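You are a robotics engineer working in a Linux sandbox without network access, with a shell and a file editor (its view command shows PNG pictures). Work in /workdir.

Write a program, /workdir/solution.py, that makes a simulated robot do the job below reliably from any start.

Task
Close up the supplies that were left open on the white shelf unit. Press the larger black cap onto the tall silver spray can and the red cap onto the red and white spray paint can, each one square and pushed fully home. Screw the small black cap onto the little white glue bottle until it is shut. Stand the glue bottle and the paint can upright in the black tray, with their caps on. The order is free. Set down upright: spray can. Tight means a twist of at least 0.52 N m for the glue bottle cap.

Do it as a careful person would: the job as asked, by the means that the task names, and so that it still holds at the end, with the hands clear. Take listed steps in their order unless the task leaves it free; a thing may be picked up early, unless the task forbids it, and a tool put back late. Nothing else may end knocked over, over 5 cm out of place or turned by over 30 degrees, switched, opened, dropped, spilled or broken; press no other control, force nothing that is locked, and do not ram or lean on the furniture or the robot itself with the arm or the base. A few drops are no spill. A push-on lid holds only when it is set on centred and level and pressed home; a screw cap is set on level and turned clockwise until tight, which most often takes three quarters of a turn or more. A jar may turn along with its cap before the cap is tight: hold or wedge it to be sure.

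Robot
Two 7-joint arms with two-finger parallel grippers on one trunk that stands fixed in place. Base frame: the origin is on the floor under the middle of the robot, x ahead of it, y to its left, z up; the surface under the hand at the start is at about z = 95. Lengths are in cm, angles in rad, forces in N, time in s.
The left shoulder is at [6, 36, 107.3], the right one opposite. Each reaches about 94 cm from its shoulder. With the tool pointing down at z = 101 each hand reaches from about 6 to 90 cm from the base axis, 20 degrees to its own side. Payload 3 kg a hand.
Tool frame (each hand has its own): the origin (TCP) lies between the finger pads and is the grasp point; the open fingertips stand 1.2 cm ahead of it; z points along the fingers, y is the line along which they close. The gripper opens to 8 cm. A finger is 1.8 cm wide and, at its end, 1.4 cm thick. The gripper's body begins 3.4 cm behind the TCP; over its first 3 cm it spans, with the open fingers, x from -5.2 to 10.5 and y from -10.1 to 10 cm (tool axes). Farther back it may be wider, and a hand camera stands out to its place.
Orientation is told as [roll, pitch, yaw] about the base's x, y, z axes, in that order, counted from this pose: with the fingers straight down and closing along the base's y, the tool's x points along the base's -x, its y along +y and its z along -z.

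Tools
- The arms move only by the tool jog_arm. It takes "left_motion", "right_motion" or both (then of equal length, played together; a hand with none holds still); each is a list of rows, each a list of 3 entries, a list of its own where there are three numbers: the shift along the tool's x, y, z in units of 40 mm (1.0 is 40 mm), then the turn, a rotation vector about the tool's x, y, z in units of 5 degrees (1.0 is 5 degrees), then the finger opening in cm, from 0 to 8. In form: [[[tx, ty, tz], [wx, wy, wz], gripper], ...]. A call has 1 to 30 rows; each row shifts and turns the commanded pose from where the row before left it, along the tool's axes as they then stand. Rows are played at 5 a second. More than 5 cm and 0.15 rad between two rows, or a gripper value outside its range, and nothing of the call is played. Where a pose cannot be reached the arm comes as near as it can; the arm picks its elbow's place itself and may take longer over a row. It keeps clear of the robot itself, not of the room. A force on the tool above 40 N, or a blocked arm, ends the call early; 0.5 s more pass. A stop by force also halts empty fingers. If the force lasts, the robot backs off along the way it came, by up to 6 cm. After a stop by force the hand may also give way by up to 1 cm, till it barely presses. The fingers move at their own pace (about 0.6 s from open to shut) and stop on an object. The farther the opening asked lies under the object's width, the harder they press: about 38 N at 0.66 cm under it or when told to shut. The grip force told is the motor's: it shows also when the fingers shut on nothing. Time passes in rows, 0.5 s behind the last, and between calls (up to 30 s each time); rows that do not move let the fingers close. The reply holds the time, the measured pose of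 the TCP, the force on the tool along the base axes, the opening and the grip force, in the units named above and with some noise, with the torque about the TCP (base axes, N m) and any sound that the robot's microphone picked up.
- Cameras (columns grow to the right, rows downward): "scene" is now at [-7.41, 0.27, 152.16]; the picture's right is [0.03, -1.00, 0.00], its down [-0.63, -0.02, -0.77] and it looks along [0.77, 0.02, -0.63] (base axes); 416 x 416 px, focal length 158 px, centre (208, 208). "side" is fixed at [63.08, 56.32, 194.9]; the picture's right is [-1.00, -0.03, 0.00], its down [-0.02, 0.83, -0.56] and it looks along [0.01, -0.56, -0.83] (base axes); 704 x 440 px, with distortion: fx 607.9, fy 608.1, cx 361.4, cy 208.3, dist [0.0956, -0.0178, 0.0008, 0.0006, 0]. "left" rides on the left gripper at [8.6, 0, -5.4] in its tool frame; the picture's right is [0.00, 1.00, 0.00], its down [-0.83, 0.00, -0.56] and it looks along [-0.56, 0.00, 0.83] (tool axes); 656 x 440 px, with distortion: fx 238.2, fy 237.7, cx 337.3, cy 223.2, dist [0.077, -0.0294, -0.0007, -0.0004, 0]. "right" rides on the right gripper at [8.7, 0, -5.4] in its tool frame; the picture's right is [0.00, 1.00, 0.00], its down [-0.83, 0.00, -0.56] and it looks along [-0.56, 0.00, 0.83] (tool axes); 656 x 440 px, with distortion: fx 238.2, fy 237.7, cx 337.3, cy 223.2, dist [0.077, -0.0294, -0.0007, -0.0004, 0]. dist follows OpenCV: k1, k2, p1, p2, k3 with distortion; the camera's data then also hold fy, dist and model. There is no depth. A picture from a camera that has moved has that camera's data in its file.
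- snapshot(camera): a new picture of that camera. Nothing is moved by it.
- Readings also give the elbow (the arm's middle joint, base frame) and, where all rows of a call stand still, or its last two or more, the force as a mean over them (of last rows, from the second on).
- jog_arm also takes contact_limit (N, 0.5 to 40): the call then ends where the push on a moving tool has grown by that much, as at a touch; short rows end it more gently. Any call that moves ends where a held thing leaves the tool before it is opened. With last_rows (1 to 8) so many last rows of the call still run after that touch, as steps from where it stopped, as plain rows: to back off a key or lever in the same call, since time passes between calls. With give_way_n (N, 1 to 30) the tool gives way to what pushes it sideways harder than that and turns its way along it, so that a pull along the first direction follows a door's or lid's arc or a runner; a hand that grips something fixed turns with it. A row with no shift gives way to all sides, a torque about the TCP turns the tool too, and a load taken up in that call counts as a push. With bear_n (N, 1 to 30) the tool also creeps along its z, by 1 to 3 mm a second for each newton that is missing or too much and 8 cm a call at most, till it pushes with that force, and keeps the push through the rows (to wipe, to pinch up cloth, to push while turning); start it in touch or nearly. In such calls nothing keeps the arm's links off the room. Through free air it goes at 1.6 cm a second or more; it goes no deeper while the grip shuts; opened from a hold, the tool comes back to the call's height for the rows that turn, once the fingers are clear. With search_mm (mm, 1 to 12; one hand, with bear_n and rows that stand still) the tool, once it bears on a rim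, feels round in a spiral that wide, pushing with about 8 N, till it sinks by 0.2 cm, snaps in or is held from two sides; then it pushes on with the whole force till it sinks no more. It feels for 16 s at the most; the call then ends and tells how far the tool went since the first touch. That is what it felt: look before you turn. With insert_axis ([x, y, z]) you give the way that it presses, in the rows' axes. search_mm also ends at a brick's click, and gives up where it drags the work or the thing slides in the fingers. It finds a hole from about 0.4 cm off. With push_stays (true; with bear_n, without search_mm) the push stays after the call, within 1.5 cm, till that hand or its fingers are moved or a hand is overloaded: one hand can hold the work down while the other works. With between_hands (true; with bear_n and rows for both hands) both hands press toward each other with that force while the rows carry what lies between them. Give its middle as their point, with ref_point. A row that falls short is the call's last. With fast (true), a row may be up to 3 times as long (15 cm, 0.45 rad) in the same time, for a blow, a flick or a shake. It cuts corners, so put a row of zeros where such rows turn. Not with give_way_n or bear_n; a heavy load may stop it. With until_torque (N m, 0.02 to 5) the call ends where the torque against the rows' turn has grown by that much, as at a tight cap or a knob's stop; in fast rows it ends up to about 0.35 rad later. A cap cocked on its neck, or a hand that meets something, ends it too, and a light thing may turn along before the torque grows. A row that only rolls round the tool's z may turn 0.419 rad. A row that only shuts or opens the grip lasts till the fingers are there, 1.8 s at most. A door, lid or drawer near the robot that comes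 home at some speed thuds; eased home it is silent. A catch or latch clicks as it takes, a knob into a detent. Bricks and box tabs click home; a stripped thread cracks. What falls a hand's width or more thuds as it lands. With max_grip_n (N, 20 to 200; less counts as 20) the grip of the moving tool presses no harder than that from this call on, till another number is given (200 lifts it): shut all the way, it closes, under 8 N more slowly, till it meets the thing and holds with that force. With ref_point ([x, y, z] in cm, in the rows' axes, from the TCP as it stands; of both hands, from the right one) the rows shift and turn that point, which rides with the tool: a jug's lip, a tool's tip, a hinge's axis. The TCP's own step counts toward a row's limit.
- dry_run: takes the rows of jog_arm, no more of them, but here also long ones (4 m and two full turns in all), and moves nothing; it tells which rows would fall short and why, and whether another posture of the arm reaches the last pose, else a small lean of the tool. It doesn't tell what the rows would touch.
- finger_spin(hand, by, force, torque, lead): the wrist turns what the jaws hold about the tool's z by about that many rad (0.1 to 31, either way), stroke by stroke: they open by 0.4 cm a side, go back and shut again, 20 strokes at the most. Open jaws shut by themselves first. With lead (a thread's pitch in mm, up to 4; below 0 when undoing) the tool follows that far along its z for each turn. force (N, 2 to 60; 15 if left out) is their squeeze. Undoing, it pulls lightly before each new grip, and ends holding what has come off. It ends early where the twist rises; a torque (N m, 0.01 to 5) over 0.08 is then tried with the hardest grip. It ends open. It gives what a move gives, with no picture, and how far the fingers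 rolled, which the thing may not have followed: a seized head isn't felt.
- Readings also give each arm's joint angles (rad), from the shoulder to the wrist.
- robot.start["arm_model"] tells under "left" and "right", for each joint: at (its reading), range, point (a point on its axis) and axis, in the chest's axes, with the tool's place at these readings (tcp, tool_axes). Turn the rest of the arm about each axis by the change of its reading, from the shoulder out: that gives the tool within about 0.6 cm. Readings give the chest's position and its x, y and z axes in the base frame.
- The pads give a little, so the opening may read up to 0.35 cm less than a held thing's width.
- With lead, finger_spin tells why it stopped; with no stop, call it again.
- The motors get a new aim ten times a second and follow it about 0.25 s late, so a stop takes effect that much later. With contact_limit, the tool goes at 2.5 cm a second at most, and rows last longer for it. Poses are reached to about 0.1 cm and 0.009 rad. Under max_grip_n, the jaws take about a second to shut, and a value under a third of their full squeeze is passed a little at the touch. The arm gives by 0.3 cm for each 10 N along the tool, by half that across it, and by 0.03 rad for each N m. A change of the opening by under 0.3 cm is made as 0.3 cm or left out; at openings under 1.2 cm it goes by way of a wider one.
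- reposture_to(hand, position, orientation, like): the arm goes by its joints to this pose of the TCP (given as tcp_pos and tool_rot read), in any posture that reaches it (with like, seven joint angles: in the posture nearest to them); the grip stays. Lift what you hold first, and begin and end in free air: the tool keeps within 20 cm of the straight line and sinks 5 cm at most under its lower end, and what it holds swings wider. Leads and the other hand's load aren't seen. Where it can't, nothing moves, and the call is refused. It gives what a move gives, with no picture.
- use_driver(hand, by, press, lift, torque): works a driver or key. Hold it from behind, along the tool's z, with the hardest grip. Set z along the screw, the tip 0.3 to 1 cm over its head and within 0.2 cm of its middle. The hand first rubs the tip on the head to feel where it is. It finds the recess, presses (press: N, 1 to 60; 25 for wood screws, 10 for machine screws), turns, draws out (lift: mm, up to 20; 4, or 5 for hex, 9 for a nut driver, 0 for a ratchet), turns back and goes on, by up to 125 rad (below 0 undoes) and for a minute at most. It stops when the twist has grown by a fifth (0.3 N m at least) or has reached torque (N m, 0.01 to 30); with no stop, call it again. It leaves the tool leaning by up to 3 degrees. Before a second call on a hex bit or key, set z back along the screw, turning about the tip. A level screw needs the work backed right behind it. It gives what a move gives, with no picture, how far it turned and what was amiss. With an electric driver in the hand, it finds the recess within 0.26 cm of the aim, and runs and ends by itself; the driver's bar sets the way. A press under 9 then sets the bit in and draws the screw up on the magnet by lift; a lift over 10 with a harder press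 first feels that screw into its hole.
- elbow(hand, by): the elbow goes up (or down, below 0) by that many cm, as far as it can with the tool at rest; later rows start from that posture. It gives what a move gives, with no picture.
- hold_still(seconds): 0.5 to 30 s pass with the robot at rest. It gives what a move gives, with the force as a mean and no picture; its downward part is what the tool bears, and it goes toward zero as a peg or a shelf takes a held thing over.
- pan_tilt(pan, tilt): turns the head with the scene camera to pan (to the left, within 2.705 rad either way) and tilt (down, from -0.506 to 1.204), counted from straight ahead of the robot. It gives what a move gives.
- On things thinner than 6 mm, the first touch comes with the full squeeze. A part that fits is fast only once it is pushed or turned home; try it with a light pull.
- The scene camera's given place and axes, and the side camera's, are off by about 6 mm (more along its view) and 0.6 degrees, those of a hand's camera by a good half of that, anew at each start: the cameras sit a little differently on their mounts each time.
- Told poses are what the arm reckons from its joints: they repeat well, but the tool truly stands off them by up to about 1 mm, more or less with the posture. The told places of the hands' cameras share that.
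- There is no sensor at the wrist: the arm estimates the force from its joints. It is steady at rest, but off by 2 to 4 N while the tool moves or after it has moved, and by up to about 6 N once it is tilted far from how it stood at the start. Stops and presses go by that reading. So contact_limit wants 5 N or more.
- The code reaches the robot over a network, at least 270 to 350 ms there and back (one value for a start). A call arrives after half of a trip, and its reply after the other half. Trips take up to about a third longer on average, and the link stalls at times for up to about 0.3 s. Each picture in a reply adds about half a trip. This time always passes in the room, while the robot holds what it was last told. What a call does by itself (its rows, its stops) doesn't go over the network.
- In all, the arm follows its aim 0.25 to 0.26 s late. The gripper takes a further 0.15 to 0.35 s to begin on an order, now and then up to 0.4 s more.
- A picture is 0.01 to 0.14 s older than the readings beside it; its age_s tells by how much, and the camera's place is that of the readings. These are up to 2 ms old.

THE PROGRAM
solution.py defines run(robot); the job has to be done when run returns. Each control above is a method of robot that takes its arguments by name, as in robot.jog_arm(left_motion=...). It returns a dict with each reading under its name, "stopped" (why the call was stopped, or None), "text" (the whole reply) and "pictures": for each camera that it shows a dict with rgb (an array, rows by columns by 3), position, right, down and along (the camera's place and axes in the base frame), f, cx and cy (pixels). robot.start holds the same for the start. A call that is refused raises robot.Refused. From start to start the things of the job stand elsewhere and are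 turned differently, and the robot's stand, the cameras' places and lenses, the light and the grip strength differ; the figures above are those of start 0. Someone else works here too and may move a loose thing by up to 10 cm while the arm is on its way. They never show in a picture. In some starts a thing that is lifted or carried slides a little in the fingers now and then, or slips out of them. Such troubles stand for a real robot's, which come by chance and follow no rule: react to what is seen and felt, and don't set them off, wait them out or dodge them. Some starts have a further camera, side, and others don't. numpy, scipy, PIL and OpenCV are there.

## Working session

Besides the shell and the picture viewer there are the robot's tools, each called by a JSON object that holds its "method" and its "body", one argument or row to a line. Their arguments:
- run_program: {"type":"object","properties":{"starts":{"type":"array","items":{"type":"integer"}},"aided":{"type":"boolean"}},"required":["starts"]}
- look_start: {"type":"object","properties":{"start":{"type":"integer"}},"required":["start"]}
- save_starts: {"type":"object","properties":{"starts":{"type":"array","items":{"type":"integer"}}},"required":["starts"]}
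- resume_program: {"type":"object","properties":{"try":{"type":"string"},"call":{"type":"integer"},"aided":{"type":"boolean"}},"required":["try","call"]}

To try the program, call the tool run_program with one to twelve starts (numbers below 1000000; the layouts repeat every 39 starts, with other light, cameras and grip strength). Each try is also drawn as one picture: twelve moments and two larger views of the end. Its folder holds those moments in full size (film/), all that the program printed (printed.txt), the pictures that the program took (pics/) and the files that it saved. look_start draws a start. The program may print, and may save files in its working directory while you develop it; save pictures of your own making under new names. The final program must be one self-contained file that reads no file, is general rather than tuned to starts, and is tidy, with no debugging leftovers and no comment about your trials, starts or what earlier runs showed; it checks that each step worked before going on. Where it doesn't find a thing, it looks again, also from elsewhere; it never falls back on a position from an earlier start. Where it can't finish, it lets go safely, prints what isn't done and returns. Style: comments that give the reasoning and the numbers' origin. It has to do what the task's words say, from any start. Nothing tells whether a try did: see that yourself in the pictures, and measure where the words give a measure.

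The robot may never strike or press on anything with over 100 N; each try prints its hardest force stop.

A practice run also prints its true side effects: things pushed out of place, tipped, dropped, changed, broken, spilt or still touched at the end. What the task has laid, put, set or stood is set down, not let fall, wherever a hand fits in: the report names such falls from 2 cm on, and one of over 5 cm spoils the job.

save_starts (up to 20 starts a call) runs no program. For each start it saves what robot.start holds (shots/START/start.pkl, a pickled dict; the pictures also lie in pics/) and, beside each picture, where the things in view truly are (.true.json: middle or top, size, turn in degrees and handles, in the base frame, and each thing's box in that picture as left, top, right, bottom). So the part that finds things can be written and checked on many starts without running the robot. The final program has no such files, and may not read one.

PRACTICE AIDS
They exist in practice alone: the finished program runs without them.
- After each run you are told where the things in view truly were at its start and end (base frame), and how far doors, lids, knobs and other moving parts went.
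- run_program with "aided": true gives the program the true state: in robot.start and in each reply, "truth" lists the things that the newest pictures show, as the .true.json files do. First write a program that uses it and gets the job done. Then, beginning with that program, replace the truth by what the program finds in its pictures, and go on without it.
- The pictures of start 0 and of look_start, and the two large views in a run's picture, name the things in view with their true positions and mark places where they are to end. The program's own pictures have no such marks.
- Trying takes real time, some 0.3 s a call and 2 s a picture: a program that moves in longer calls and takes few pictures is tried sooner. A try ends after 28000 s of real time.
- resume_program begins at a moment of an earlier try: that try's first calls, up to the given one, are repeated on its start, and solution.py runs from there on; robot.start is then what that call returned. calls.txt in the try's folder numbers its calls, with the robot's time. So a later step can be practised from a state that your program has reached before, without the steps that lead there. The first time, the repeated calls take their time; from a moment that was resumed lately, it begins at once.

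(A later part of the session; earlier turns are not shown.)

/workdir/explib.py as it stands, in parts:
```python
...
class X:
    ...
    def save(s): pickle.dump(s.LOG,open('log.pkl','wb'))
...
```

{"method": "run_program", "body": {
  "starts": [224,225,226,227,228,229,230,231,232,233,234,252],
  "aided": false
}}

```text
start 224: the program ran to its end; ended at 1017 s after 369 calls; force stops 0; side effects: none; picture: runs/029_start224/film.png
truly, at the start (base frame, cm): hair spray can middle [62.0, -32.6, 108.1], turned -129.0 degrees; spray can middle [35.7, -28.9, 103.9], turned 163.0 degrees; glue bottle middle [36.5, -62.4, 100.3], turned -167.0 degrees; black tray middle [63.4, -60.3, 98.5], turned -72.0 degrees; hair spray button middle [62.0, -32.6, 122.5], slid to -0.0 (shut 0.0, open 0.4); lid middle [27.0, -36.3, 97.6], turned -90.0 degrees; hair spray cap middle [48.0, -36.3, 97.2], turned -90.0 degrees; glue bottle cap middle [23.0, -50.3, 95.8], turned -90.0 degrees
truly, at the end (base frame, cm): hair spray can middle [62.0, -32.6, 108.1], turned -129.0 degrees; spray can middle [56.6, -62.7, 104.3], turned 162.0 degrees; glue bottle middle [65.2, -56.9, 100.7], turned 167.0 degrees; black tray middle [63.4, -60.3, 98.5], turned -72.0 degrees; hair spray cap middle [62.0, -32.6, 123.0], turned -120.0 degrees; hair spray button middle [62.0, -32.6, 122.5], slid to -0.0 (shut 0.0, open 0.4); lid middle [56.6, -62.7, 112.7], turned -92.0 degrees
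truly, parts that move: hair spray button slides from 0 (shut) to 4 (open) mm: -0 at the start, -0 to -0 on the way, -0 at the end
The glue cap has taken a twist of 0.95 N m.
Looking again: stopped (right hand): the held thing left the tool; the commanded pose is now the measured one
Looking again: the glue bottle has left the right hand
Looking again: stopped in row 5 (right hand): the held thing left the tool; the commanded pose is now the measured one
Looking again: the glue bottle has left the right hand
Looking again: the glue bottle is not where it was
Done.

start 225: the program ran to its end; ended at 584 s after 231 calls; force stops 0; side effects: none; picture: runs/029_start225/film.png
truly, at the start (base frame, cm): hair spray can middle [67.0, 16.4, 108.1], turned 43.0 degrees; spray can middle [53.3, -0.4, 103.9], turned -31.0 degrees; glue bottle middle [49.4, -20.5, 100.3], turned 34.0 degrees; black tray middle [89.4, 1.2, 98.5], turned 162.0 degrees; hair spray button middle [67.0, 16.4, 122.5], slid to -0.0 (shut 0.0, open 0.4)
truly, at the end (base frame, cm): hair spray can middle [67.0, 16.4, 108.1], turned 43.0 degrees; spray can middle [86.6, -0.5, 104.3], turned -1.0 degrees; glue bottle middle [89.6, -7.5, 100.7], turned 148.0 degrees; black tray middle [89.4, 1.2, 98.5], turned 161.0 degrees; hanging socket bar middle [52.7, 75.3, 124.5], turned -105.0 degrees
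truly, parts that move: hair spray button slides from 0 (shut) to 4 (open) mm: -0 at the start, -0 to -0 on the way, -0 at the end
The glue cap has taken a twist of 0.83 N m.
Done.

start 226: the program ran to its end; ended at 534 s after 201 calls; force stops 0; side effects: none; picture: runs/029_start226/film.png
truly, at the start (base frame, cm): hair spray can middle [61.2, 26.5, 108.1], turned 127.0 degrees; spray can middle [52.8, -17.1, 103.9], turned -121.0 degrees; glue bottle middle [66.8, -27.2, 100.3], turned -129.0 degrees; black tray middle [80.8, -16.1, 98.5], turned -145.0 degrees; hair spray button middle [61.2, 26.5, 122.5], slid to -0.0 (shut 0.0, open 0.4); hair spray cap middle [50.6, 11.0, 97.2], turned -45.0 degrees; lid middle [35.8, -3.8, 97.6], turned -45.0 degrees; glue bottle cap middle [42.9, -16.5, 95.8], turned -45.0 degrees
truly, at the end (base frame, cm): hair spray can middle [61.2, 26.6, 108.1], turned 127.0 degrees; spray can middle [83.1, -22.9, 104.3], turned -121.0 degrees; glue bottle middle [77.3, -15.8, 100.7], turned -57.0 degrees; black tray middle [80.8, -16.1, 98.5], turned -145.0 degrees; hanging socket bar middle [52.7, 75.3, 124.5], turned -105.0 degrees; delta printer plug middle [49.9, 76.0, 115.9], turned -105.0 degrees; hair spray cap middle [61.2, 26.6, 123.0], turned 31.0 degrees; hair spray button middle [61.2, 26.6, 122.5], slid to -0.0 (shut 0.0, open 0.4)
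truly, parts that move: hair spray button slides from 0 (shut) to 4 (open) mm: -0 at the start, -0 to -0 on the way, -0 at the end
The glue cap has taken a twist of 0.72 N m.
Done.

start 227: the program ran to its end; ended at 496 s after 196 calls; force stops 0; side effects: none; picture: runs/029_start227/film.png
truly, at the start (base frame, cm): hair spray can middle [65.1, 24.8, 108.1], turned 127.0 degrees; spray can middle [60.9, 9.8, 103.9], turned 150.0 degrees; glue bottle middle [65.7, -29.8, 100.3], turned 129.0 degrees; black tray middle [79.6, -12.3, 98.5], turned 142.0 degrees; hair spray button middle [65.1, 24.8, 122.5], slid to -0.0 (shut 0.0, open 0.4); glue bottle cap middle [42.9, -10.3, 95.8], turned -45.0 degrees
truly, at the end (base frame, cm): hair spray can middle [65.1, 24.8, 108.2], turned 127.0 degrees; spray can middle [77.8, -11.1, 104.3], turned 135.0 degrees; glue bottle middle [76.7, -20.2, 100.7], turned -160.0 degrees; black tray middle [79.6, -12.3, 98.5], turned 142.0 degrees; hanging socket bar middle [52.7, 75.3, 124.5], turned -105.0 degrees; delta printer plug middle [49.9, 76.0, 115.9], turned -105.0 degrees; hair spray cap middle [65.1, 24.8, 123.0], turned -45.0 degrees; hair spray button middle [65.1, 24.8, 122.5], slid to -0.0 (shut 0.0, open 0.4)
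truly, parts that move: hair spray button slides from 0 (shut) to 4 (open) mm: -0 at the start, -0 to -0 on the way, -0 at the end
The glue cap has taken a twist of 0.78 N m.
Done.

start 228: the program ran to its end; ended at 512 s after 196 calls; force stops 0; side effects: none; picture: runs/029_start228/film.png
truly, at the start (base frame, cm): hair spray can middle [68.2, 19.8, 108.1], turned 95.0 degrees; spray can middle [63.3, 3.0, 103.9], turned 103.0 degrees; glue bottle middle [67.0, -34.6, 100.3], turned 13.0 degrees; black tray middle [81.0, -17.0, 98.5], turned -115.0 degrees; hair spray button middle [68.2, 19.8, 122.5], slid to -0.0 (shut 0.0, open 0.4); hair spray cap middle [56.6, 11.3, 97.2], turned -45.0 degrees; lid middle [41.7, -3.5, 97.6], turned -45.0 degrees
truly, at the end (base frame, cm): hair spray can middle [68.2, 19.8, 108.1], turned 95.0 degrees; spray can middle [80.0, -19.0, 104.3], turned 74.0 degrees; glue bottle middle [74.7, -11.0, 100.7], turned 132.0 degrees; black tray middle [81.0, -17.0, 98.5], turned -115.0 degrees; hanging socket bar middle [52.7, 75.3, 124.5], turned -105.0 degrees; delta printer plug middle [49.9, 76.0, 115.9], turned -105.0 degrees
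truly, parts that move: hair spray button slides from 0 (shut) to 4 (open) mm: -0 at the start, -0 to -0 on the way, -0 at the end; scrap crusher front roller turns from 0 (shut) to 360 (open) degrees: -0 at the start, -0 to -0 on the way, -0 at the end
The glue cap has taken a twist of 0.70 N m.
Done.

start 229: the program ran to its end; ended at 553 s after 219 calls; force stops 0; side effects: none; picture: runs/029_start229/film.png
truly, at the start (base frame, cm): hair spray can middle [75.1, 7.5, 108.1], turned -161.0 degrees; spray can middle [39.9, 8.2, 103.9], turned -78.0 degrees; glue bottle middle [74.5, -33.6, 100.3], turned 43.0 degrees; black tray middle [91.6, -6.2, 98.5], turned -69.0 degrees; hair spray button middle [75.1, 7.5, 122.5], slid to -0.0 (shut 0.0, open 0.4); glue bottle cap middle [49.3, -16.8, 95.8], turned -45.0 degrees; lid middle [42.2, -4.0, 97.6], turned -45.0 degrees
truly, at the end (base frame, cm): hair spray can middle [75.1, 7.5, 108.2], turned -161.0 degrees; spray can middle [83.9, -6.7, 104.3], turned -107.0 degrees; glue bottle middle [90.2, -9.7, 100.7], turned 49.0 degrees; black tray middle [91.6, -6.2, 98.5], turned -69.0 degrees
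truly, parts that move: hair spray button slides from 0 (shut) to 4 (open) mm: -0 at the start, -0 to -0 on the way, -0 at the end; scrap crusher front roller turns from 0 (shut) to 360 (open) degrees: -0 at the start, -0 to -0 on the way, -0 at the end; scrap crusher rear roller turns from 0 (shut) to 360 (open) degrees: -0 at the start, -0 to -0 on the way, -0 at the end
The glue cap has taken a twist of 0.82 N m.
Done.

start 230: the program ran to its end; ended at 574 s after 220 calls; force stops 0; side effects: none; picture: runs/029_start230/film.png
truly, at the start (base frame, cm): hair spray can middle [70.4, 16.2, 108.1], turned 171.0 degrees; spray can middle [53.2, 3.4, 103.9], turned 61.0 degrees; glue bottle middle [63.9, -27.8, 100.3], turned 96.0 degrees; black tray middle [90.9, -0.8, 98.5], turned -22.0 degrees; hair spray button middle [70.4, 16.2, 122.5], slid to -0.0 (shut 0.0, open 0.4); hair spray cap middle [55.9, 16.3, 97.2], turned -45.0 degrees; glue bottle cap middle [48.1, -11.3, 95.8], turned -45.0 degrees; lid middle [41.0, 1.4, 97.6], turned -45.0 degrees
truly, at the end (base frame, cm): hair spray can middle [70.5, 16.2, 108.1], turned 171.0 degrees; spray can middle [88.0, -2.1, 104.3], turned 73.0 degrees; glue bottle middle [90.4, -9.3, 100.7], turned 149.0 degrees; black tray middle [90.9, -0.8, 98.5], turned -23.0 degrees
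truly, parts that move: hair spray button slides from 0 (shut) to 4 (open) mm: -0 at the start, -0 to -0 on the way, -0 at the end; scrap crusher front roller turns from 0 (shut) to 360 (open) degrees: -0 at the start, -0 to -0 on the way, -0 at the end
The glue cap has taken a twist of 0.73 N m.
Done.

start 231: the program ran to its end; ended at 751 s after 295 calls; force stops 0; side effects: none; picture: runs/029_start231/film.png
truly, at the start (base frame, cm): hair spray can middle [73.7, 11.0, 108.1], turned 134.0 degrees; spray can middle [64.3, -5.1, 103.9], turned -92.0 degrees; glue bottle middle [73.5, -19.9, 100.3], turned 1.0 degrees; black tray middle [91.6, -14.2, 98.5], turned -134.0 degrees; hair spray button middle [73.7, 11.0, 122.5], slid to -0.0 (shut 0.0, open 0.4)
truly, at the end (base frame, cm): hair spray can middle [73.7, 11.0, 108.2], turned 134.0 degrees; spray can middle [84.8, -10.7, 104.3], turned -95.0 degrees; glue bottle middle [89.7, -16.1, 100.7], turned -143.0 degrees; black tray middle [91.6, -14.2, 98.5], turned -134.0 degrees; hanging socket bar middle [56.2, 71.8, 124.5], turned -105.0 degrees; delta printer plug middle [53.4, 72.5, 115.9], turned -105.0 degrees
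truly, parts that move: hair spray button slides from 0 (shut) to 4 (open) mm: -0 at the start, -0 to -0 on the way, -0 at the end
The glue cap has taken a twist of 0.96 N m.
Looking again: stopped in row 5 (right hand): the held thing left the tool; the commanded pose is now the measured one
Looking again: the paint can has left the right hand
Done.

start 232: the program ran to its end; ended at 533 s after 215 calls; force stops 0; side effects: none; picture: runs/029_start232/film.png
truly, at the start (base frame, cm): hair spray can middle [68.4, 24.5, 108.1], turned -153.0 degrees; spray can middle [75.0, 1.6, 103.9], turned 51.0 degrees; glue bottle middle [74.0, -25.4, 100.3], turned 121.0 degrees; black tray middle [93.3, -13.1, 98.5], turned -69.0 degrees; hair spray button middle [68.4, 24.5, 122.5], slid to -0.0 (shut 0.0, open 0.4); glue bottle cap middle [54.0, -21.4, 95.8], turned -45.0 degrees; hair spray cap middle [61.7, 6.2, 97.2], turned -45.0 degrees; lid middle [46.9, -8.7, 97.6], turned -45.0 degrees
truly, at the end (base frame, cm): hair spray can middle [68.4, 24.5, 108.1], turned -153.0 degrees; spray can middle [90.5, -11.8, 104.3], turned 36.0 degrees; glue bottle middle [87.1, -18.5, 100.7], turned -162.0 degrees; black tray middle [93.3, -13.1, 98.5], turned -69.0 degrees; hanging socket bar middle [56.3, 71.8, 124.5], turned -105.0 degrees; delta printer plug middle [53.5, 72.5, 115.9], turned -105.0 degrees
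truly, parts that move: hair spray button slides from 0 (shut) to 4 (open) mm: -0 at the start, -0 to -0 on the way, -0 at the end; scrap crusher front roller turns from 0 (shut) to 360 (open) degrees: -0 at the start, -0 to -0 on the way, -0 at the end; scrap crusher rear roller turns from 0 (shut) to 360 (open) degrees: -0 at the start, -0 to -0 on the way, -0 at the end
The glue cap has taken a twist of 0.70 N m.
Done.

start 233: the program ran to its end; ended at 493 s after 218 calls; force stops 0; side effects: none; picture: runs/029_start233/film.png
truly, at the start (base frame, cm): hair spray can middle [68.0, -22.8, 108.1], turned -69.0 degrees; spray can middle [64.3, -31.6, 103.9], turned -43.0 degrees; glue bottle middle [44.6, -41.6, 100.3], turned -95.0 degrees; black tray middle [91.4, -34.4, 98.5], turned -51.0 degrees; hair spray button middle [68.0, -22.8, 122.5], slid to -0.0 (shut 0.0, open 0.4); hair spray cap middle [58.4, -9.5, 97.2], turned -45.0 degrees; lid middle [43.6, -24.3, 97.6], turned -45.0 degrees; glue bottle cap middle [50.6, -37.1, 95.8], turned -45.0 degrees
truly, at the end (base frame, cm): hair spray can middle [68.0, -22.8, 108.1], turned -70.0 degrees; spray can middle [81.3, -37.0, 104.3], turned -43.0 degrees; glue bottle middle [87.0, -41.6, 100.7], turned -57.0 degrees; black tray middle [91.4, -34.4, 98.5], turned -51.0 degrees; hanging socket bar middle [52.7, 47.0, 124.5], turned -105.0 degrees; delta printer plug middle [49.9, 47.7, 115.9], turned -105.0 degrees
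truly, parts that move: hair spray button slides from 0 (shut) to 4 (open) mm: -0 at the start, -0 to -0 on the way, -0 at the end
The glue cap has taken a twist of 0.74 N m.
Done.

start 234: the program ran to its end; ended at 541 s after 229 calls; force stops 0; side effects: none; picture: runs/029_start234/film.png
truly, at the start (base frame, cm): hair spray can middle [72.5, 17.5, 108.1], turned 52.0 degrees; spray can middle [74.4, -4.8, 103.9], turned 125.0 degrees; glue bottle middle [55.6, 3.2, 100.3], turned 170.0 degrees; black tray middle [91.4, 3.7, 98.5], turned 45.0 degrees; hair spray button middle [72.5, 17.5, 122.5], slid to -0.0 (shut 0.0, open 0.4); hair spray cap middle [62.4, 22.8, 97.2], turned -45.0 degrees; lid middle [47.5, 7.9, 97.6], turned -45.0 degrees
truly, at the end (base frame, cm): hair spray can middle [72.5, 17.5, 108.1], turned 52.0 degrees; spray can middle [84.6, 7.2, 104.3], turned 126.0 degrees; glue bottle middle [87.7, 15.1, 100.7], turned -122.0 degrees; black tray middle [91.4, 3.7, 98.5], turned 45.0 degrees; hanging socket bar middle [52.7, 75.3, 124.5], turned -105.0 degrees; delta printer plug middle [49.9, 76.0, 115.9], turned -105.0 degrees
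truly, parts that move: hair spray button slides from 0 (shut) to 4 (open) mm: -0 at the start, -0 to -0 on the way, -0 at the end; scrap crusher rear roller turns from 0 (shut) to 360 (open) degrees: -0 at the start, -0 to -0 on the way, -0 at the end; scrap crusher chip drawer slides from 0 (shut) to 115 (open) mm: 0 at the start, 0 to 0 on the way, 0 at the end
The glue cap has taken a twist of 0.86 N m.
Done.

start 252: the program ran to its end; ended at 868 s after 330 calls; force stops 0; side effects: none; picture: runs/029_start252/film.png
truly, at the start (base frame, cm): hair spray can middle [73.0, -13.6, 108.1], turned -87.0 degrees; spray can middle [75.8, -41.6, 103.9], turned -146.0 degrees; glue bottle middle [64.3, -23.8, 100.3], turned -159.0 degrees; black tray middle [92.7, -25.0, 98.5], turned 131.0 degrees; hair spray button middle [73.0, -13.6, 122.5], slid to -0.0 (shut 0.0, open 0.4); hair spray cap middle [61.8, -6.1, 97.2], turned -45.0 degrees; lid middle [47.0, -20.9, 97.6], turned -45.0 degrees; glue bottle cap middle [54.0, -33.7, 95.8], turned -45.0 degrees
truly, at the end (base frame, cm): hair spray can middle [73.0, -13.6, 108.2], turned -87.0 degrees; spray can middle [85.8, -28.4, 104.3], turned -130.0 degrees; glue bottle middle [88.3, -36.0, 100.7], turned 30.0 degrees; black tray middle [92.7, -25.0, 98.5], turned 131.0 degrees
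truly, parts that move: hair spray button slides from 0 (shut) to 4 (open) mm: -0 at the start, -0 to -0 on the way, -0 at the end
The glue cap has taken a twist of 0.90 N m.
Looking again: stopped (right hand): the held thing left the tool; the commanded pose is now the measured one
Looking again: the glue bottle has left the right hand
Done.
```

```bash
cd /workdir; python3 dev/seat.py 029_; cat > dev/last.py <<'EOF'
import sys,glob,numpy as np
from PIL import Image
runs=sorted(glob.glob('runs/'+sys.argv[1]+'*')); T=[]
for r in runs:
    f=sorted(x for x in glob.glob(r+'/pics/*.png') if 'side' not in x and 'scene' not in x)[-1]
    T.append(np.array(Image.open(f).convert('RGB').crop((128,0,548,400)).resize((336,320)))[::-1,::-1])
T+=[T[0]*0]*(-len(T)%4)
Image.fromarray(np.vstack([np.hstack(T[k:k+4]) for k in range(0,len(T),4)])).save('v/last.png')
EOF
python3 dev/last.py 029_
```

```text
029_start224 black cap 092_right seat+0.0 e0.64|red cap 096_right seat+0.0 e0.68
029_start225 black cap 104_left seat+0.0 e0.63|red cap 247_right seat-0.2 e0.61
029_start226 black cap 111_left seat+0.1 e0.56|red cap 072_right seat-0.1 e0.60
029_start227 black cap 105_left seat-0.2 e0.57|red cap 209_right seat+0.0 e0.57
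029_start228 black cap 104_left seat+0.0 e0.56|red cap 071_left seat+0.3 e0.54
029_start229 black cap 105_left seat-0.1 e0.58|red cap 072_left seat+0.0 e0.69
029_start230 black cap 108_left seat-0.1 e0.59|red cap 234_right seat+0.0 e0.66
029_start231 black cap 292_left seat+0.0 e0.64|red cap 076_right seat+0.0 e0.63
029_start232 black cap 106_left seat+0.1 e0.61|red cap 233_right seat+0.2 e0.57
029_start233 black cap 103_right seat-0.1 e0.65|red cap 084_right seat-0.2 e0.72
029_start234 black cap 106_left seat+0.0 e0.63|red cap 242_left seat-0.1 e0.66
029_start252 black cap 295_right seat-0.3 e0.64|red cap 072_right seat+0.1 e0.68
```

View /workdir/v/last.png

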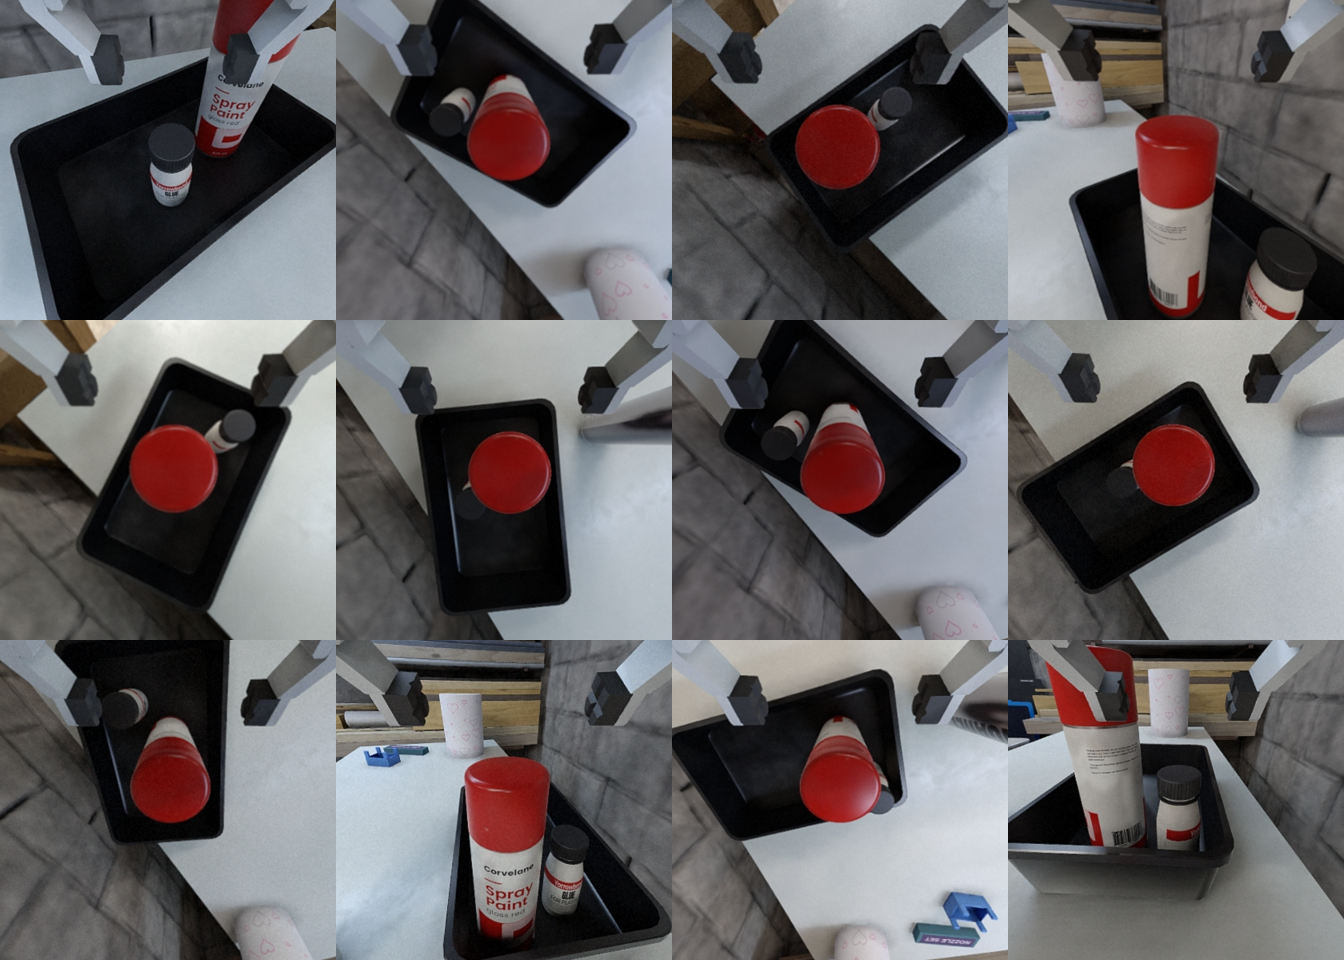

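View /workdir/runs/029_start224/film.png

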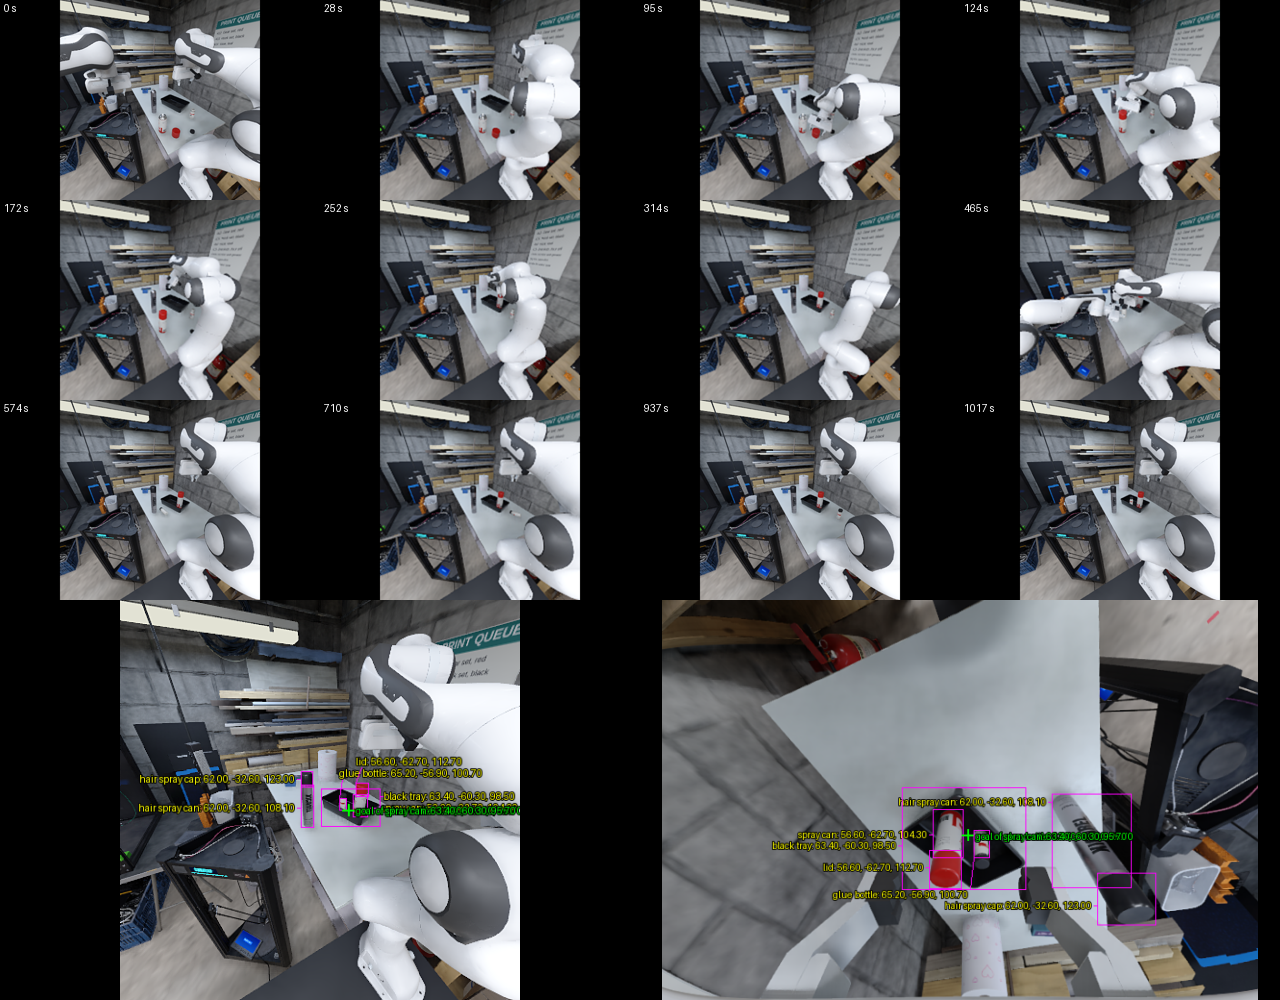

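```bash
cd /workdir && ls && wc -l solution.py && cmp solution.py lib.py && echo same && python3 -m py_compile solution.py && echo compiled && awk 'length>120' solution.py | wc -l && grep -n -i -E "open\(|truth|pickle|imwrite|\.save\(|start [0-9]|trial|earlier run|debug" solution.py | head -20
```

```text
build.sh
cam.py
dev
e.py
ehelp.py
explib.py
kin.py
lib.py
mont.py
pics
runs
shots
snaps.py
solution.py
src
src_ctx4_backup
src_ctx5_backup
src_ctx6_backup
src_ctx6b_backup
src_ctx7_backup
src_ctx7b_backup
start0
truth.py
v
1919 solution.py
same
compiled
0
```

{"method": "run_program", "body": {
  "starts": [235,236,237,238,239,240,241,242,243,244,245,246],
  "aided": false
}}

```text
start 235: the program ran to its end; ended at 571 s after 224 calls; force stops 0; side effects: none; picture: runs/030_start235/film.png
truly, at the start (base frame, cm): hair spray can middle [69.3, 20.7, 108.1], turned -149.0 degrees; spray can middle [65.5, -8.2, 103.9], turned -141.0 degrees; glue bottle middle [72.2, -32.0, 100.3], turned -37.0 degrees; black tray middle [86.0, 0.0, 98.5], turned -154.0 degrees; hair spray button middle [69.3, 20.7, 122.5], slid to -0.0 (shut 0.0, open 0.4); hair spray cap middle [58.7, 9.2, 97.2], turned -45.0 degrees
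truly, at the end (base frame, cm): hair spray can middle [69.3, 20.7, 108.2], turned -149.0 degrees; spray can middle [81.8, 3.5, 104.3], turned -142.0 degrees; glue bottle middle [87.2, -8.5, 100.7], turned 8.0 degrees; black tray middle [86.0, 0.0, 98.5], turned -154.0 degrees; hanging socket bar middle [52.7, 75.3, 124.5], turned -105.0 degrees; delta printer plug middle [49.9, 76.0, 115.9], turned -105.0 degrees
truly, parts that move: hair spray button slides from 0 (shut) to 4 (open) mm: -0 at the start, -0 to -0 on the way, -0 at the end; scrap crusher front roller turns from 0 (shut) to 360 (open) degrees: -0 at the start, -0 to -0 on the way, -0 at the end; scrap crusher rear roller turns from 0 (shut) to 360 (open) degrees: -0 at the start, -0 to -0 on the way, -0 at the end
The glue cap has taken a twist of 0.78 N m.
Done.

start 236: the program ran to its end; ended at 831 s after 377 calls; force stops 0; side effects: none; picture: runs/030_start236/film.png
truly, at the start (base frame, cm): hair spray can middle [83.9, 11.6, 108.1], turned 118.0 degrees; spray can middle [73.8, -0.5, 103.9], turned -4.0 degrees; glue bottle middle [64.9, -21.8, 100.3], turned -84.0 degrees; black tray middle [97.2, -14.6, 98.5], turned -43.0 degrees; hair spray button middle [83.9, 11.6, 122.5], slid to -0.0 (shut 0.0, open 0.4); hair spray cap middle [57.5, 10.8, 97.2], turned -45.0 degrees; lid middle [42.6, -4.0, 97.6], turned -45.0 degrees
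truly, at the end (base frame, cm): hair spray can middle [83.8, 11.6, 108.2], turned 118.0 degrees; spray can middle [87.5, -18.7, 104.3], turned -18.0 degrees; glue bottle middle [93.5, -22.3, 100.7], turned 0.0 degrees; black tray middle [97.2, -14.6, 98.5], turned -43.0 degrees
truly, parts that move: hair spray button slides from 0 (shut) to 4 (open) mm: -0 at the start, -0 to -0 on the way, -0 at the end; scrap crusher front roller turns from 0 (shut) to 360 (open) degrees: -0 at the start, -0 to -0 on the way, -0 at the end; scrap crusher rear roller turns from 0 (shut) to 360 (open) degrees: -0 at the start, -0 to -0 on the way, -0 at the end
The glue cap has taken a twist of 0.71 N m.
Done.

start 237: the program ran to its end; ended at 560 s after 216 calls; force stops 0; side effects: none; picture: runs/030_start237/film.png
truly, at the start (base frame, cm): hair spray can middle [52.0, 9.7, 108.1], turned 57.0 degrees; spray can middle [36.1, -3.5, 103.9], turned 117.0 degrees; glue bottle middle [69.6, -33.7, 100.3], turned -150.0 degrees; black tray middle [78.6, 2.6, 98.5], turned -32.0 degrees; hair spray button middle [52.0, 9.7, 122.5], slid to -0.0 (shut 0.0, open 0.4); lid middle [44.1, 4.5, 97.6], turned -45.0 degrees; hair spray cap middle [58.9, 19.3, 97.2], turned -45.0 degrees
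truly, at the end (base frame, cm): hair spray can middle [52.0, 9.7, 108.1], turned 57.0 degrees; spray can middle [76.9, 4.1, 104.3], turned 177.0 degrees; glue bottle middle [76.3, -5.7, 100.7], turned -98.0 degrees; black tray middle [78.6, 2.6, 98.5], turned -32.0 degrees; hanging socket bar middle [52.7, 75.3, 124.5], turned -105.0 degrees; delta printer plug middle [49.9, 76.0, 115.9], turned -105.0 degrees
truly, parts that move: hair spray button slides from 0 (shut) to 4 (open) mm: -0 at the start, -0 to -0 on the way, -0 at the end; scrap crusher front roller turns from 0 (shut) to 360 (open) degrees: -0 at the start, -0 to -0 on the way, -0 at the end; scrap crusher rear roller turns from 0 (shut) to 360 (open) degrees: -0 at the start, -0 to -0 on the way, -0 at the end
The glue cap has taken a twist of 0.80 N m.
Done.

start 238: the program ran to its end; ended at 569 s after 233 calls; force stops 0; side effects: none; picture: runs/030_start238/film.png
truly, at the start (base frame, cm): hair spray can middle [52.2, 20.2, 108.1], turned -175.0 degrees; spray can middle [40.3, 7.5, 103.9], turned -32.0 degrees; glue bottle middle [80.3, -27.6, 100.3], turned 133.0 degrees; black tray middle [81.9, -0.7, 98.5], turned -48.0 degrees; hair spray button middle [52.2, 20.2, 122.5], slid to -0.0 (shut 0.0, open 0.4); hair spray cap middle [56.7, 11.2, 97.2], turned -45.0 degrees; lid middle [41.9, -3.7, 97.6], turned -45.0 degrees
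truly, at the end (base frame, cm): hair spray can middle [52.4, 20.4, 108.2], turned -176.0 degrees; spray can middle [76.9, -2.5, 104.3], turned -62.0 degrees; glue bottle middle [75.7, -10.2, 100.7], turned -104.0 degrees; black tray middle [81.9, -0.7, 98.5], turned -48.0 degrees; hanging socket bar middle [52.7, 75.3, 124.5], turned -105.0 degrees; hair spray cap middle [52.4, 20.4, 123.0], turned -91.0 degrees; hair spray button middle [52.4, 20.4, 122.5], slid to -0.0 (shut 0.0, open 0.4); delta printer plug middle [49.9, 76.0, 115.9], turned -105.0 degrees
truly, parts that move: hair spray button slides from 0 (shut) to 4 (open) mm: -0 at the start, -0 to -0 on the way, -0 at the end; scrap crusher front roller turns from 0 (shut) to 360 (open) degrees: -0 at the start, -0 to -0 on the way, -0 at the end
The glue cap has taken a twist of 0.76 N m.
Done.

start 239: the program ran to its end; ended at 563 s after 222 calls; force stops 0; side effects: none; picture: runs/030_start239/film.png
truly, at the start (base frame, cm): hair spray can middle [66.8, 12.9, 108.1], turned 144.0 degrees; spray can middle [57.1, 1.2, 103.9], turned -49.0 degrees; glue bottle middle [68.3, -3.3, 100.3], turned -179.0 degrees; black tray middle [87.8, -5.8, 98.5], turned 128.0 degrees; hair spray button middle [66.8, 12.9, 122.5], slid to -0.0 (shut 0.0, open 0.4); glue bottle cap middle [54.2, -5.2, 95.8], turned -45.0 degrees
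truly, at the end (base frame, cm): hair spray can middle [66.8, 13.0, 108.2], turned 144.0 degrees; spray can middle [81.0, -8.6, 104.3], turned -62.0 degrees; glue bottle middle [81.8, -15.9, 100.7], turned -52.0 degrees; black tray middle [87.8, -5.8, 98.5], turned 128.0 degrees; hanging socket bar middle [52.7, 75.3, 124.5], turned -105.0 degrees; delta printer plug middle [49.9, 76.0, 115.9], turned -105.0 degrees
truly, parts that move: hair spray button slides from 0 (shut) to 4 (open) mm: -0 at the start, -0 to -0 on the way, -0 at the end
The glue cap has taken a twist of 0.76 N m.
Done.

start 240: the program ran to its end; ended at 574 s after 216 calls; force stops 0; side effects: none; picture: runs/030_start240/film.png
truly, at the start (base frame, cm): hair spray can middle [60.9, 6.2, 108.1], turned 104.0 degrees; spray can middle [75.2, -14.6, 103.9], turned 21.0 degrees; glue bottle middle [72.4, -24.6, 100.3], turned 54.0 degrees; black tray middle [89.8, 1.3, 98.5], turned 54.0 degrees; hair spray button middle [60.9, 6.2, 122.5], slid to -0.0 (shut 0.0, open 0.4); lid middle [43.6, 1.7, 97.6], turned -45.0 degrees
truly, at the end (base frame, cm): hair spray can middle [60.9, 6.2, 108.1], turned 105.0 degrees; spray can middle [84.8, 2.4, 104.3], turned 50.0 degrees; glue bottle middle [84.1, 12.1, 100.7], turned 119.0 degrees; black tray middle [89.8, 1.3, 98.5], turned 54.0 degrees; hanging socket bar middle [59.8, 75.3, 124.5], turned -105.0 degrees; delta printer plug middle [57.0, 76.0, 115.9], turned -105.0 degrees
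truly, parts that move: hair spray button slides from 0 (shut) to 4 (open) mm: -0 at the start, -0 to -0 on the way, -0 at the end; scrap crusher front roller turns from 0 (shut) to 360 (open) degrees: -0 at the start, -0 to -0 on the way, -0 at the end; scrap crusher rear roller turns from 0 (shut) to 360 (open) degrees: -0 at the start, -0 to -0 on the way, -0 at the end
The glue cap has taken a twist of 0.86 N m.
Done.

start 241: the program ran to its end; ended at 591 s after 241 calls; force stops 0; side effects: none; picture: runs/030_start241/film.png
truly, at the start (base frame, cm): hair spray can middle [62.4, 17.7, 108.1], turned -55.0 degrees; spray can middle [71.3, -23.6, 103.9], turned 28.0 degrees; glue bottle middle [59.7, -28.0, 100.3], turned 122.0 degrees; black tray middle [90.2, 0.2, 98.5], turned -74.0 degrees; hair spray button middle [62.4, 17.7, 122.5], slid to -0.0 (shut 0.0, open 0.4); hair spray cap middle [57.2, 10.7, 97.2], turned -45.0 degrees; glue bottle cap middle [49.4, -16.9, 95.8], turned -45.0 degrees; lid middle [42.4, -4.2, 97.6], turned -45.0 degrees
truly, at the end (base frame, cm): hair spray can middle [62.4, 17.7, 108.1], turned -55.0 degrees; spray can middle [87.0, 1.9, 104.3], turned 119.0 degrees; glue bottle middle [83.1, -4.6, 100.7], turned -26.0 degrees; black tray middle [90.2, 0.2, 98.5], turned -73.0 degrees; hanging socket bar middle [52.7, 75.3, 124.5], turned -105.0 degrees
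truly, parts that move: hair spray button slides from 0 (shut) to 4 (open) mm: -0 at the start, -0 to -0 on the way, -0 at the end
The glue cap has taken a twist of 0.78 N m.
Done.

start 242: the program ran to its end; ended at 567 s after 213 calls; force stops 0; side effects: none; picture: runs/030_start242/film.png
truly, at the start (base frame, cm): hair spray can middle [73.4, 21.7, 108.1], turned 76.0 degrees; spray can middle [46.7, 5.0, 103.9], turned 84.0 degrees; glue bottle middle [58.0, -10.0, 100.3], turned 42.0 degrees; black tray middle [82.9, -4.0, 98.5], turned 93.0 degrees; hair spray button middle [73.4, 21.7, 122.5], slid to -0.0 (shut 0.0, open 0.4); hair spray cap middle [50.4, 17.5, 97.2], turned -45.0 degrees; lid middle [35.6, 2.6, 97.6], turned -45.0 degrees; glue bottle cap middle [42.6, -10.1, 95.8], turned -45.0 degrees
truly, at the end (base frame, cm): hair spray can middle [73.5, 21.7, 108.2], turned 76.0 degrees; spray can middle [82.8, -5.9, 104.3], turned 54.0 degrees; glue bottle middle [74.8, -1.6, 100.7], turned 63.0 degrees; black tray middle [82.9, -4.0, 98.5], turned 93.0 degrees; hanging socket bar middle [52.7, 75.3, 124.5], turned -105.0 degrees; delta printer plug middle [49.9, 76.0, 115.9], turned -105.0 degrees
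truly, parts that move: hair spray button slides from 0 (shut) to 4 (open) mm: -0 at the start, -0 to -0 on the way, -0 at the end
The glue cap has taken a twist of 0.97 N m.
Done.

start 243: the program ran to its end; ended at 567 s after 230 calls; force stops 0; side effects: none; picture: runs/030_start243/film.png
truly, at the start (base frame, cm): hair spray can middle [71.0, 30.3, 108.1], turned 32.0 degrees; spray can middle [67.8, 19.0, 103.9], turned 148.0 degrees; glue bottle middle [71.8, -13.2, 100.3], turned -40.0 degrees; black tray middle [88.2, 2.3, 98.5], turned -144.0 degrees; hair spray button middle [71.0, 30.3, 122.5], slid to -0.0 (shut 0.0, open 0.4)
truly, at the end (base frame, cm): hair spray can middle [71.0, 30.2, 108.1], turned 32.0 degrees; spray can middle [83.8, 7.9, 104.3], turned 103.0 degrees; glue bottle middle [86.0, 0.7, 100.7], turned 29.0 degrees; black tray middle [88.2, 2.3, 98.5], turned -144.0 degrees; hanging socket bar middle [59.8, 75.3, 124.5], turned -105.0 degrees; delta printer plug middle [57.0, 76.0, 115.9], turned -105.0 degrees
truly, parts that move: hair spray button slides from 0 (shut) to 4 (open) mm: -0 at the start, -0 to -0 on the way, -0 at the end; scrap crusher front roller turns from 0 (shut) to 360 (open) degrees: -0 at the start, -0 to -0 on the way, -0 at the end
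The glue cap has taken a twist of 0.74 N m.
Done.

start 244: the program ran to its end; ended at 523 s after 199 calls; force stops 0; side effects: none; picture: runs/030_start244/film.png
truly, at the start (base frame, cm): hair spray can middle [59.3, 21.8, 108.1], turned 135.0 degrees; spray can middle [58.0, -9.8, 103.9], turned 152.0 degrees; glue bottle middle [59.9, -28.9, 100.3], turned 131.0 degrees; black tray middle [79.6, 5.8, 98.5], turned 126.0 degrees; hair spray button middle [59.3, 21.9, 122.5], slid to -0.0 (shut 0.0, open 0.4); glue bottle cap middle [42.9, -10.4, 95.8], turned -45.0 degrees; lid middle [35.9, 2.3, 97.6], turned -45.0 degrees; hair spray cap middle [50.7, 17.2, 97.2], turned -45.0 degrees
truly, at the end (base frame, cm): hair spray can middle [59.3, 21.9, 108.1], turned 136.0 degrees; spray can middle [76.4, 6.2, 104.3], turned 166.0 degrees; glue bottle middle [72.4, -2.9, 100.7], turned -148.0 degrees; black tray middle [79.6, 5.8, 98.5], turned 126.0 degrees; hair spray cap middle [59.3, 21.9, 123.0], turned -60.0 degrees; hair spray button middle [59.3, 21.9, 122.5], slid to -0.0 (shut 0.0, open 0.4)
truly, parts that move: hair spray button slides from 0 (shut) to 4 (open) mm: -0 at the start, -0 to -0 on the way, -0 at the end
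The glue cap has taken a twist of 0.81 N m.
Done.

start 245: the program ran to its end; ended at 654 s after 244 calls; force stops 0; side effects: none; picture: runs/030_start245/film.png
truly, at the start (base frame, cm): hair spray can middle [75.7, 20.3, 108.1], turned 24.0 degrees; spray can middle [56.4, -11.5, 103.9], turned -52.0 degrees; glue bottle middle [75.0, 4.4, 100.3], turned 23.0 degrees; black tray middle [91.0, -7.6, 98.5], turned 133.0 degrees; hair spray button middle [75.7, 20.3, 122.5], slid to -0.0 (shut 0.0, open 0.4); glue bottle cap middle [57.3, -2.1, 95.8], turned -45.0 degrees
truly, at the end (base frame, cm): hair spray can middle [75.7, 20.2, 108.1], turned 25.0 degrees; spray can middle [84.3, -10.9, 104.3], turned -52.0 degrees; glue bottle middle [87.0, -18.9, 100.7], turned 10.0 degrees; black tray middle [91.0, -7.6, 98.5], turned 133.0 degrees; hanging socket bar middle [52.7, 75.3, 124.5], turned -105.0 degrees; delta printer plug middle [49.9, 76.0, 115.9], turned -105.0 degrees
truly, parts that move: hair spray button slides from 0 (shut) to 4 (open) mm: -0 at the start, -0 to -0 on the way, -0 at the end
The glue cap has taken a twist of 0.80 N m.
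Done.

start 246: the program ran to its end; ended at 577 s after 226 calls; force stops 0; side effects: none; picture: runs/030_start246/film.png
truly, at the start (base frame, cm): hair spray can middle [66.0, 29.8, 108.1], turned 44.0 degrees; spray can middle [66.4, 11.5, 103.9], turned 72.0 degrees; glue bottle middle [75.9, -25.9, 100.3], turned -154.0 degrees; black tray middle [90.7, -4.0, 98.5], turned 151.0 degrees; hair spray button middle [66.0, 29.8, 122.5], slid to -0.0 (shut 0.0, open 0.4); hair spray cap middle [59.7, 20.1, 97.2], turned -45.0 degrees; glue bottle cap middle [51.9, -7.5, 95.8], turned -45.0 degrees; lid middle [44.8, 5.2, 97.6], turned -45.0 degrees
truly, at the end (base frame, cm): hair spray can middle [66.1, 29.8, 108.2], turned 44.0 degrees; spray can middle [87.6, -5.1, 104.3], turned 56.0 degrees; glue bottle middle [89.1, -12.4, 100.7], turned -12.0 degrees; black tray middle [90.6, -4.0, 98.5], turned 151.0 degrees; hanging socket bar middle [52.7, 75.3, 124.5], turned -105.0 degrees; delta printer plug middle [49.9, 76.0, 115.9], turned -105.0 degrees; hair spray cap middle [66.1, 29.8, 123.0], turned 1.0 degrees; hair spray button middle [66.1, 29.8, 122.5], slid to -0.0 (shut 0.0, open 0.4)
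truly, parts that move: hair spray button slides from 0 (shut) to 4 (open) mm: -0 at the start, -0 to -0 on the way, -0 at the end
The glue cap has taken a twist of 0.82 N m.
Done.
```

```bash
cd /workdir && cat dev/seat.py | head -60; python3 dev/seat.py 030_; python3 dev/last.py 030_; for d in runs/030_*; do echo "== $d"; cat $d/printed.txt; done
```

```text
"""Independent check of an unaided try: the height and tilt of each cap, fitted freely in the program's later pictures."""
from false1 import *
import re,os
def check(run):
    s=int(run.split('start')[1])%39; w=world(s); top=w.top
    names=sorted(os.path.basename(f)[:-4] for f in glob.glob(f'runs/{run}/pics/*.png') if 'side' not in f and 'scene' not in f)
    V=[getview(run,n,6.) for n in names]; sv=[v for v,n in zip(V,names) if 0<int(n[:3])<38][:8]
    T=list(w.things.values())
    M=calibrate([(v,t,[o for o in T if o is not t]) for v in sv for t in T if t.shape is not TRAY],np.zeros((3,6)))
    for v in V: v.remount(M)
    out=[]; crops=[]
    for cap,(can,seat) in list(SEATS.items())[:2]:
        base=w.things[can]; full=Thing(can,base.shape.topped(SHAPES[cap],seat),base.foot); best=None
        for v,n in zip(V,names):
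            if int(n[:3])<38: continue
            d=np.linalg.norm(v.eye-(base.foot+full.shape.height*UP))
            c=v.project((base.foot+(seat+2)*UP)[None])[0]
            if d>24 or not (50<c[0]<606 and 30<c[1]<390): continue
            f=fit(full,[v],[],top)
            if best is None or f.merit>best[0].merit: best=(f,v,n)
        if best is None: out.append(f'{cap} no view'); crops.append(np.zeros((200,200,3),np.uint8)); continue
        f,v,n=best; hs=np.arange(-1.5,1.51,.1)
        sc=[fit(Thing(can,base.shape.topped(SHAPES[cap],seat+h),f.foot),[v],[],top,reach=.3).edges for h in hs]
        out.append(f'{cap} {n} seat{hs[int(np.argmax(sc))]:+.1f} e{max(sc):.2f}')
        c=v.project((f.foot+(seat+1)*UP)[None])[0]; k=200/(11/v.pixel_size(f.foot+seat*UP))
        crops.append(cv2.warpAffine(v.rgb,np.array([[k,0,100-k*c[0]],[0,k,100-k*c[1]]],float),(200,200),flags=cv2.INTER_CUBIC)[::-1,::-1])
    print(run,'|'.join(out),flush=True); return np.vstack(crops)
runs=sorted(os.path.basename(r) for r in glob.glob('runs/'+sys.argv[1]+'*'))
C=[check(r) for r in runs]; C+=[C[0]*0]*(-len(C)%6)
Image.fromarray(np.vstack([np.hstack(C[k:k+6]) for k in range(0,len(C),6)])).save('v/seat.png')
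030_start235 black cap 110_left seat+0.0 e0.62|red cap 237_left seat+0.1 e0.67
030_start236 black cap 106_left seat-0.2 e0.51|red cap 072_left seat+0.0 e0.90
030_start237 black cap 085_left seat+0.2 e0.41|red cap 231_left seat-0.1 e0.61
030_start238 black cap 093_left seat-0.8 e0.47|red cap 078_right seat-0.2 e0.68
030_start239 black cap 105_left seat+0.0 e0.55|red cap 073_right seat+0.1 e0.62
030_start240 black cap 106_left seat+0.0 e0.55|red cap 073_right seat-0.1 e0.65
030_start241 black cap 106_left seat+0.0 e0.52|red cap 257_right seat-0.2 e0.72
030_start242 black cap 106_left seat+0.0 e0.58|red cap 070_left seat+0.1 e0.58
030_start243 black cap 116_left seat-0.1 e0.56|red cap 116_left seat-0.1 e0.68
030_start244 black cap 104_left seat+0.0 e0.56|red cap 211_left seat+0.0 e0.90
030_start245 black cap 107_left seat+0.0 e0.47|red cap 071_right seat-0.1 e0.57
030_start246 black cap 105_left seat+0.2 e0.57|red cap 241_right seat+0.0 e0.68
== runs/030_start235
The glue cap has taken a twist of 0.78 N m.
Done.
== runs/030_start236
The glue cap has taken a twist of 0.71 N m.
Done.
== runs/030_start237
The glue cap has taken a twist of 0.80 N m.
Done.
== runs/030_start238
The glue cap has taken a twist of 0.76 N m.
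Done.
== runs/030_start239
The glue cap has taken a twist of 0.76 N m.
Done.
== runs/030_start240
The glue cap has taken a twist of 0.86 N m.
Done.
== runs/030_start241
The glue cap has taken a twist of 0.78 N m.
Done.
== runs/030_start242
The glue cap has taken a twist of 0.97 N m.
Done.
== runs/030_start243
The glue cap has taken a twist of 0.74 N m.
Done.
== runs/030_start244
The glue cap has taken a twist of 0.81 N m.
Done.
== runs/030_start245
The glue cap has taken a twist of 0.80 N m.
Done.
== runs/030_start246
The glue cap has taken a twist of 0.82 N m.
Done.
```

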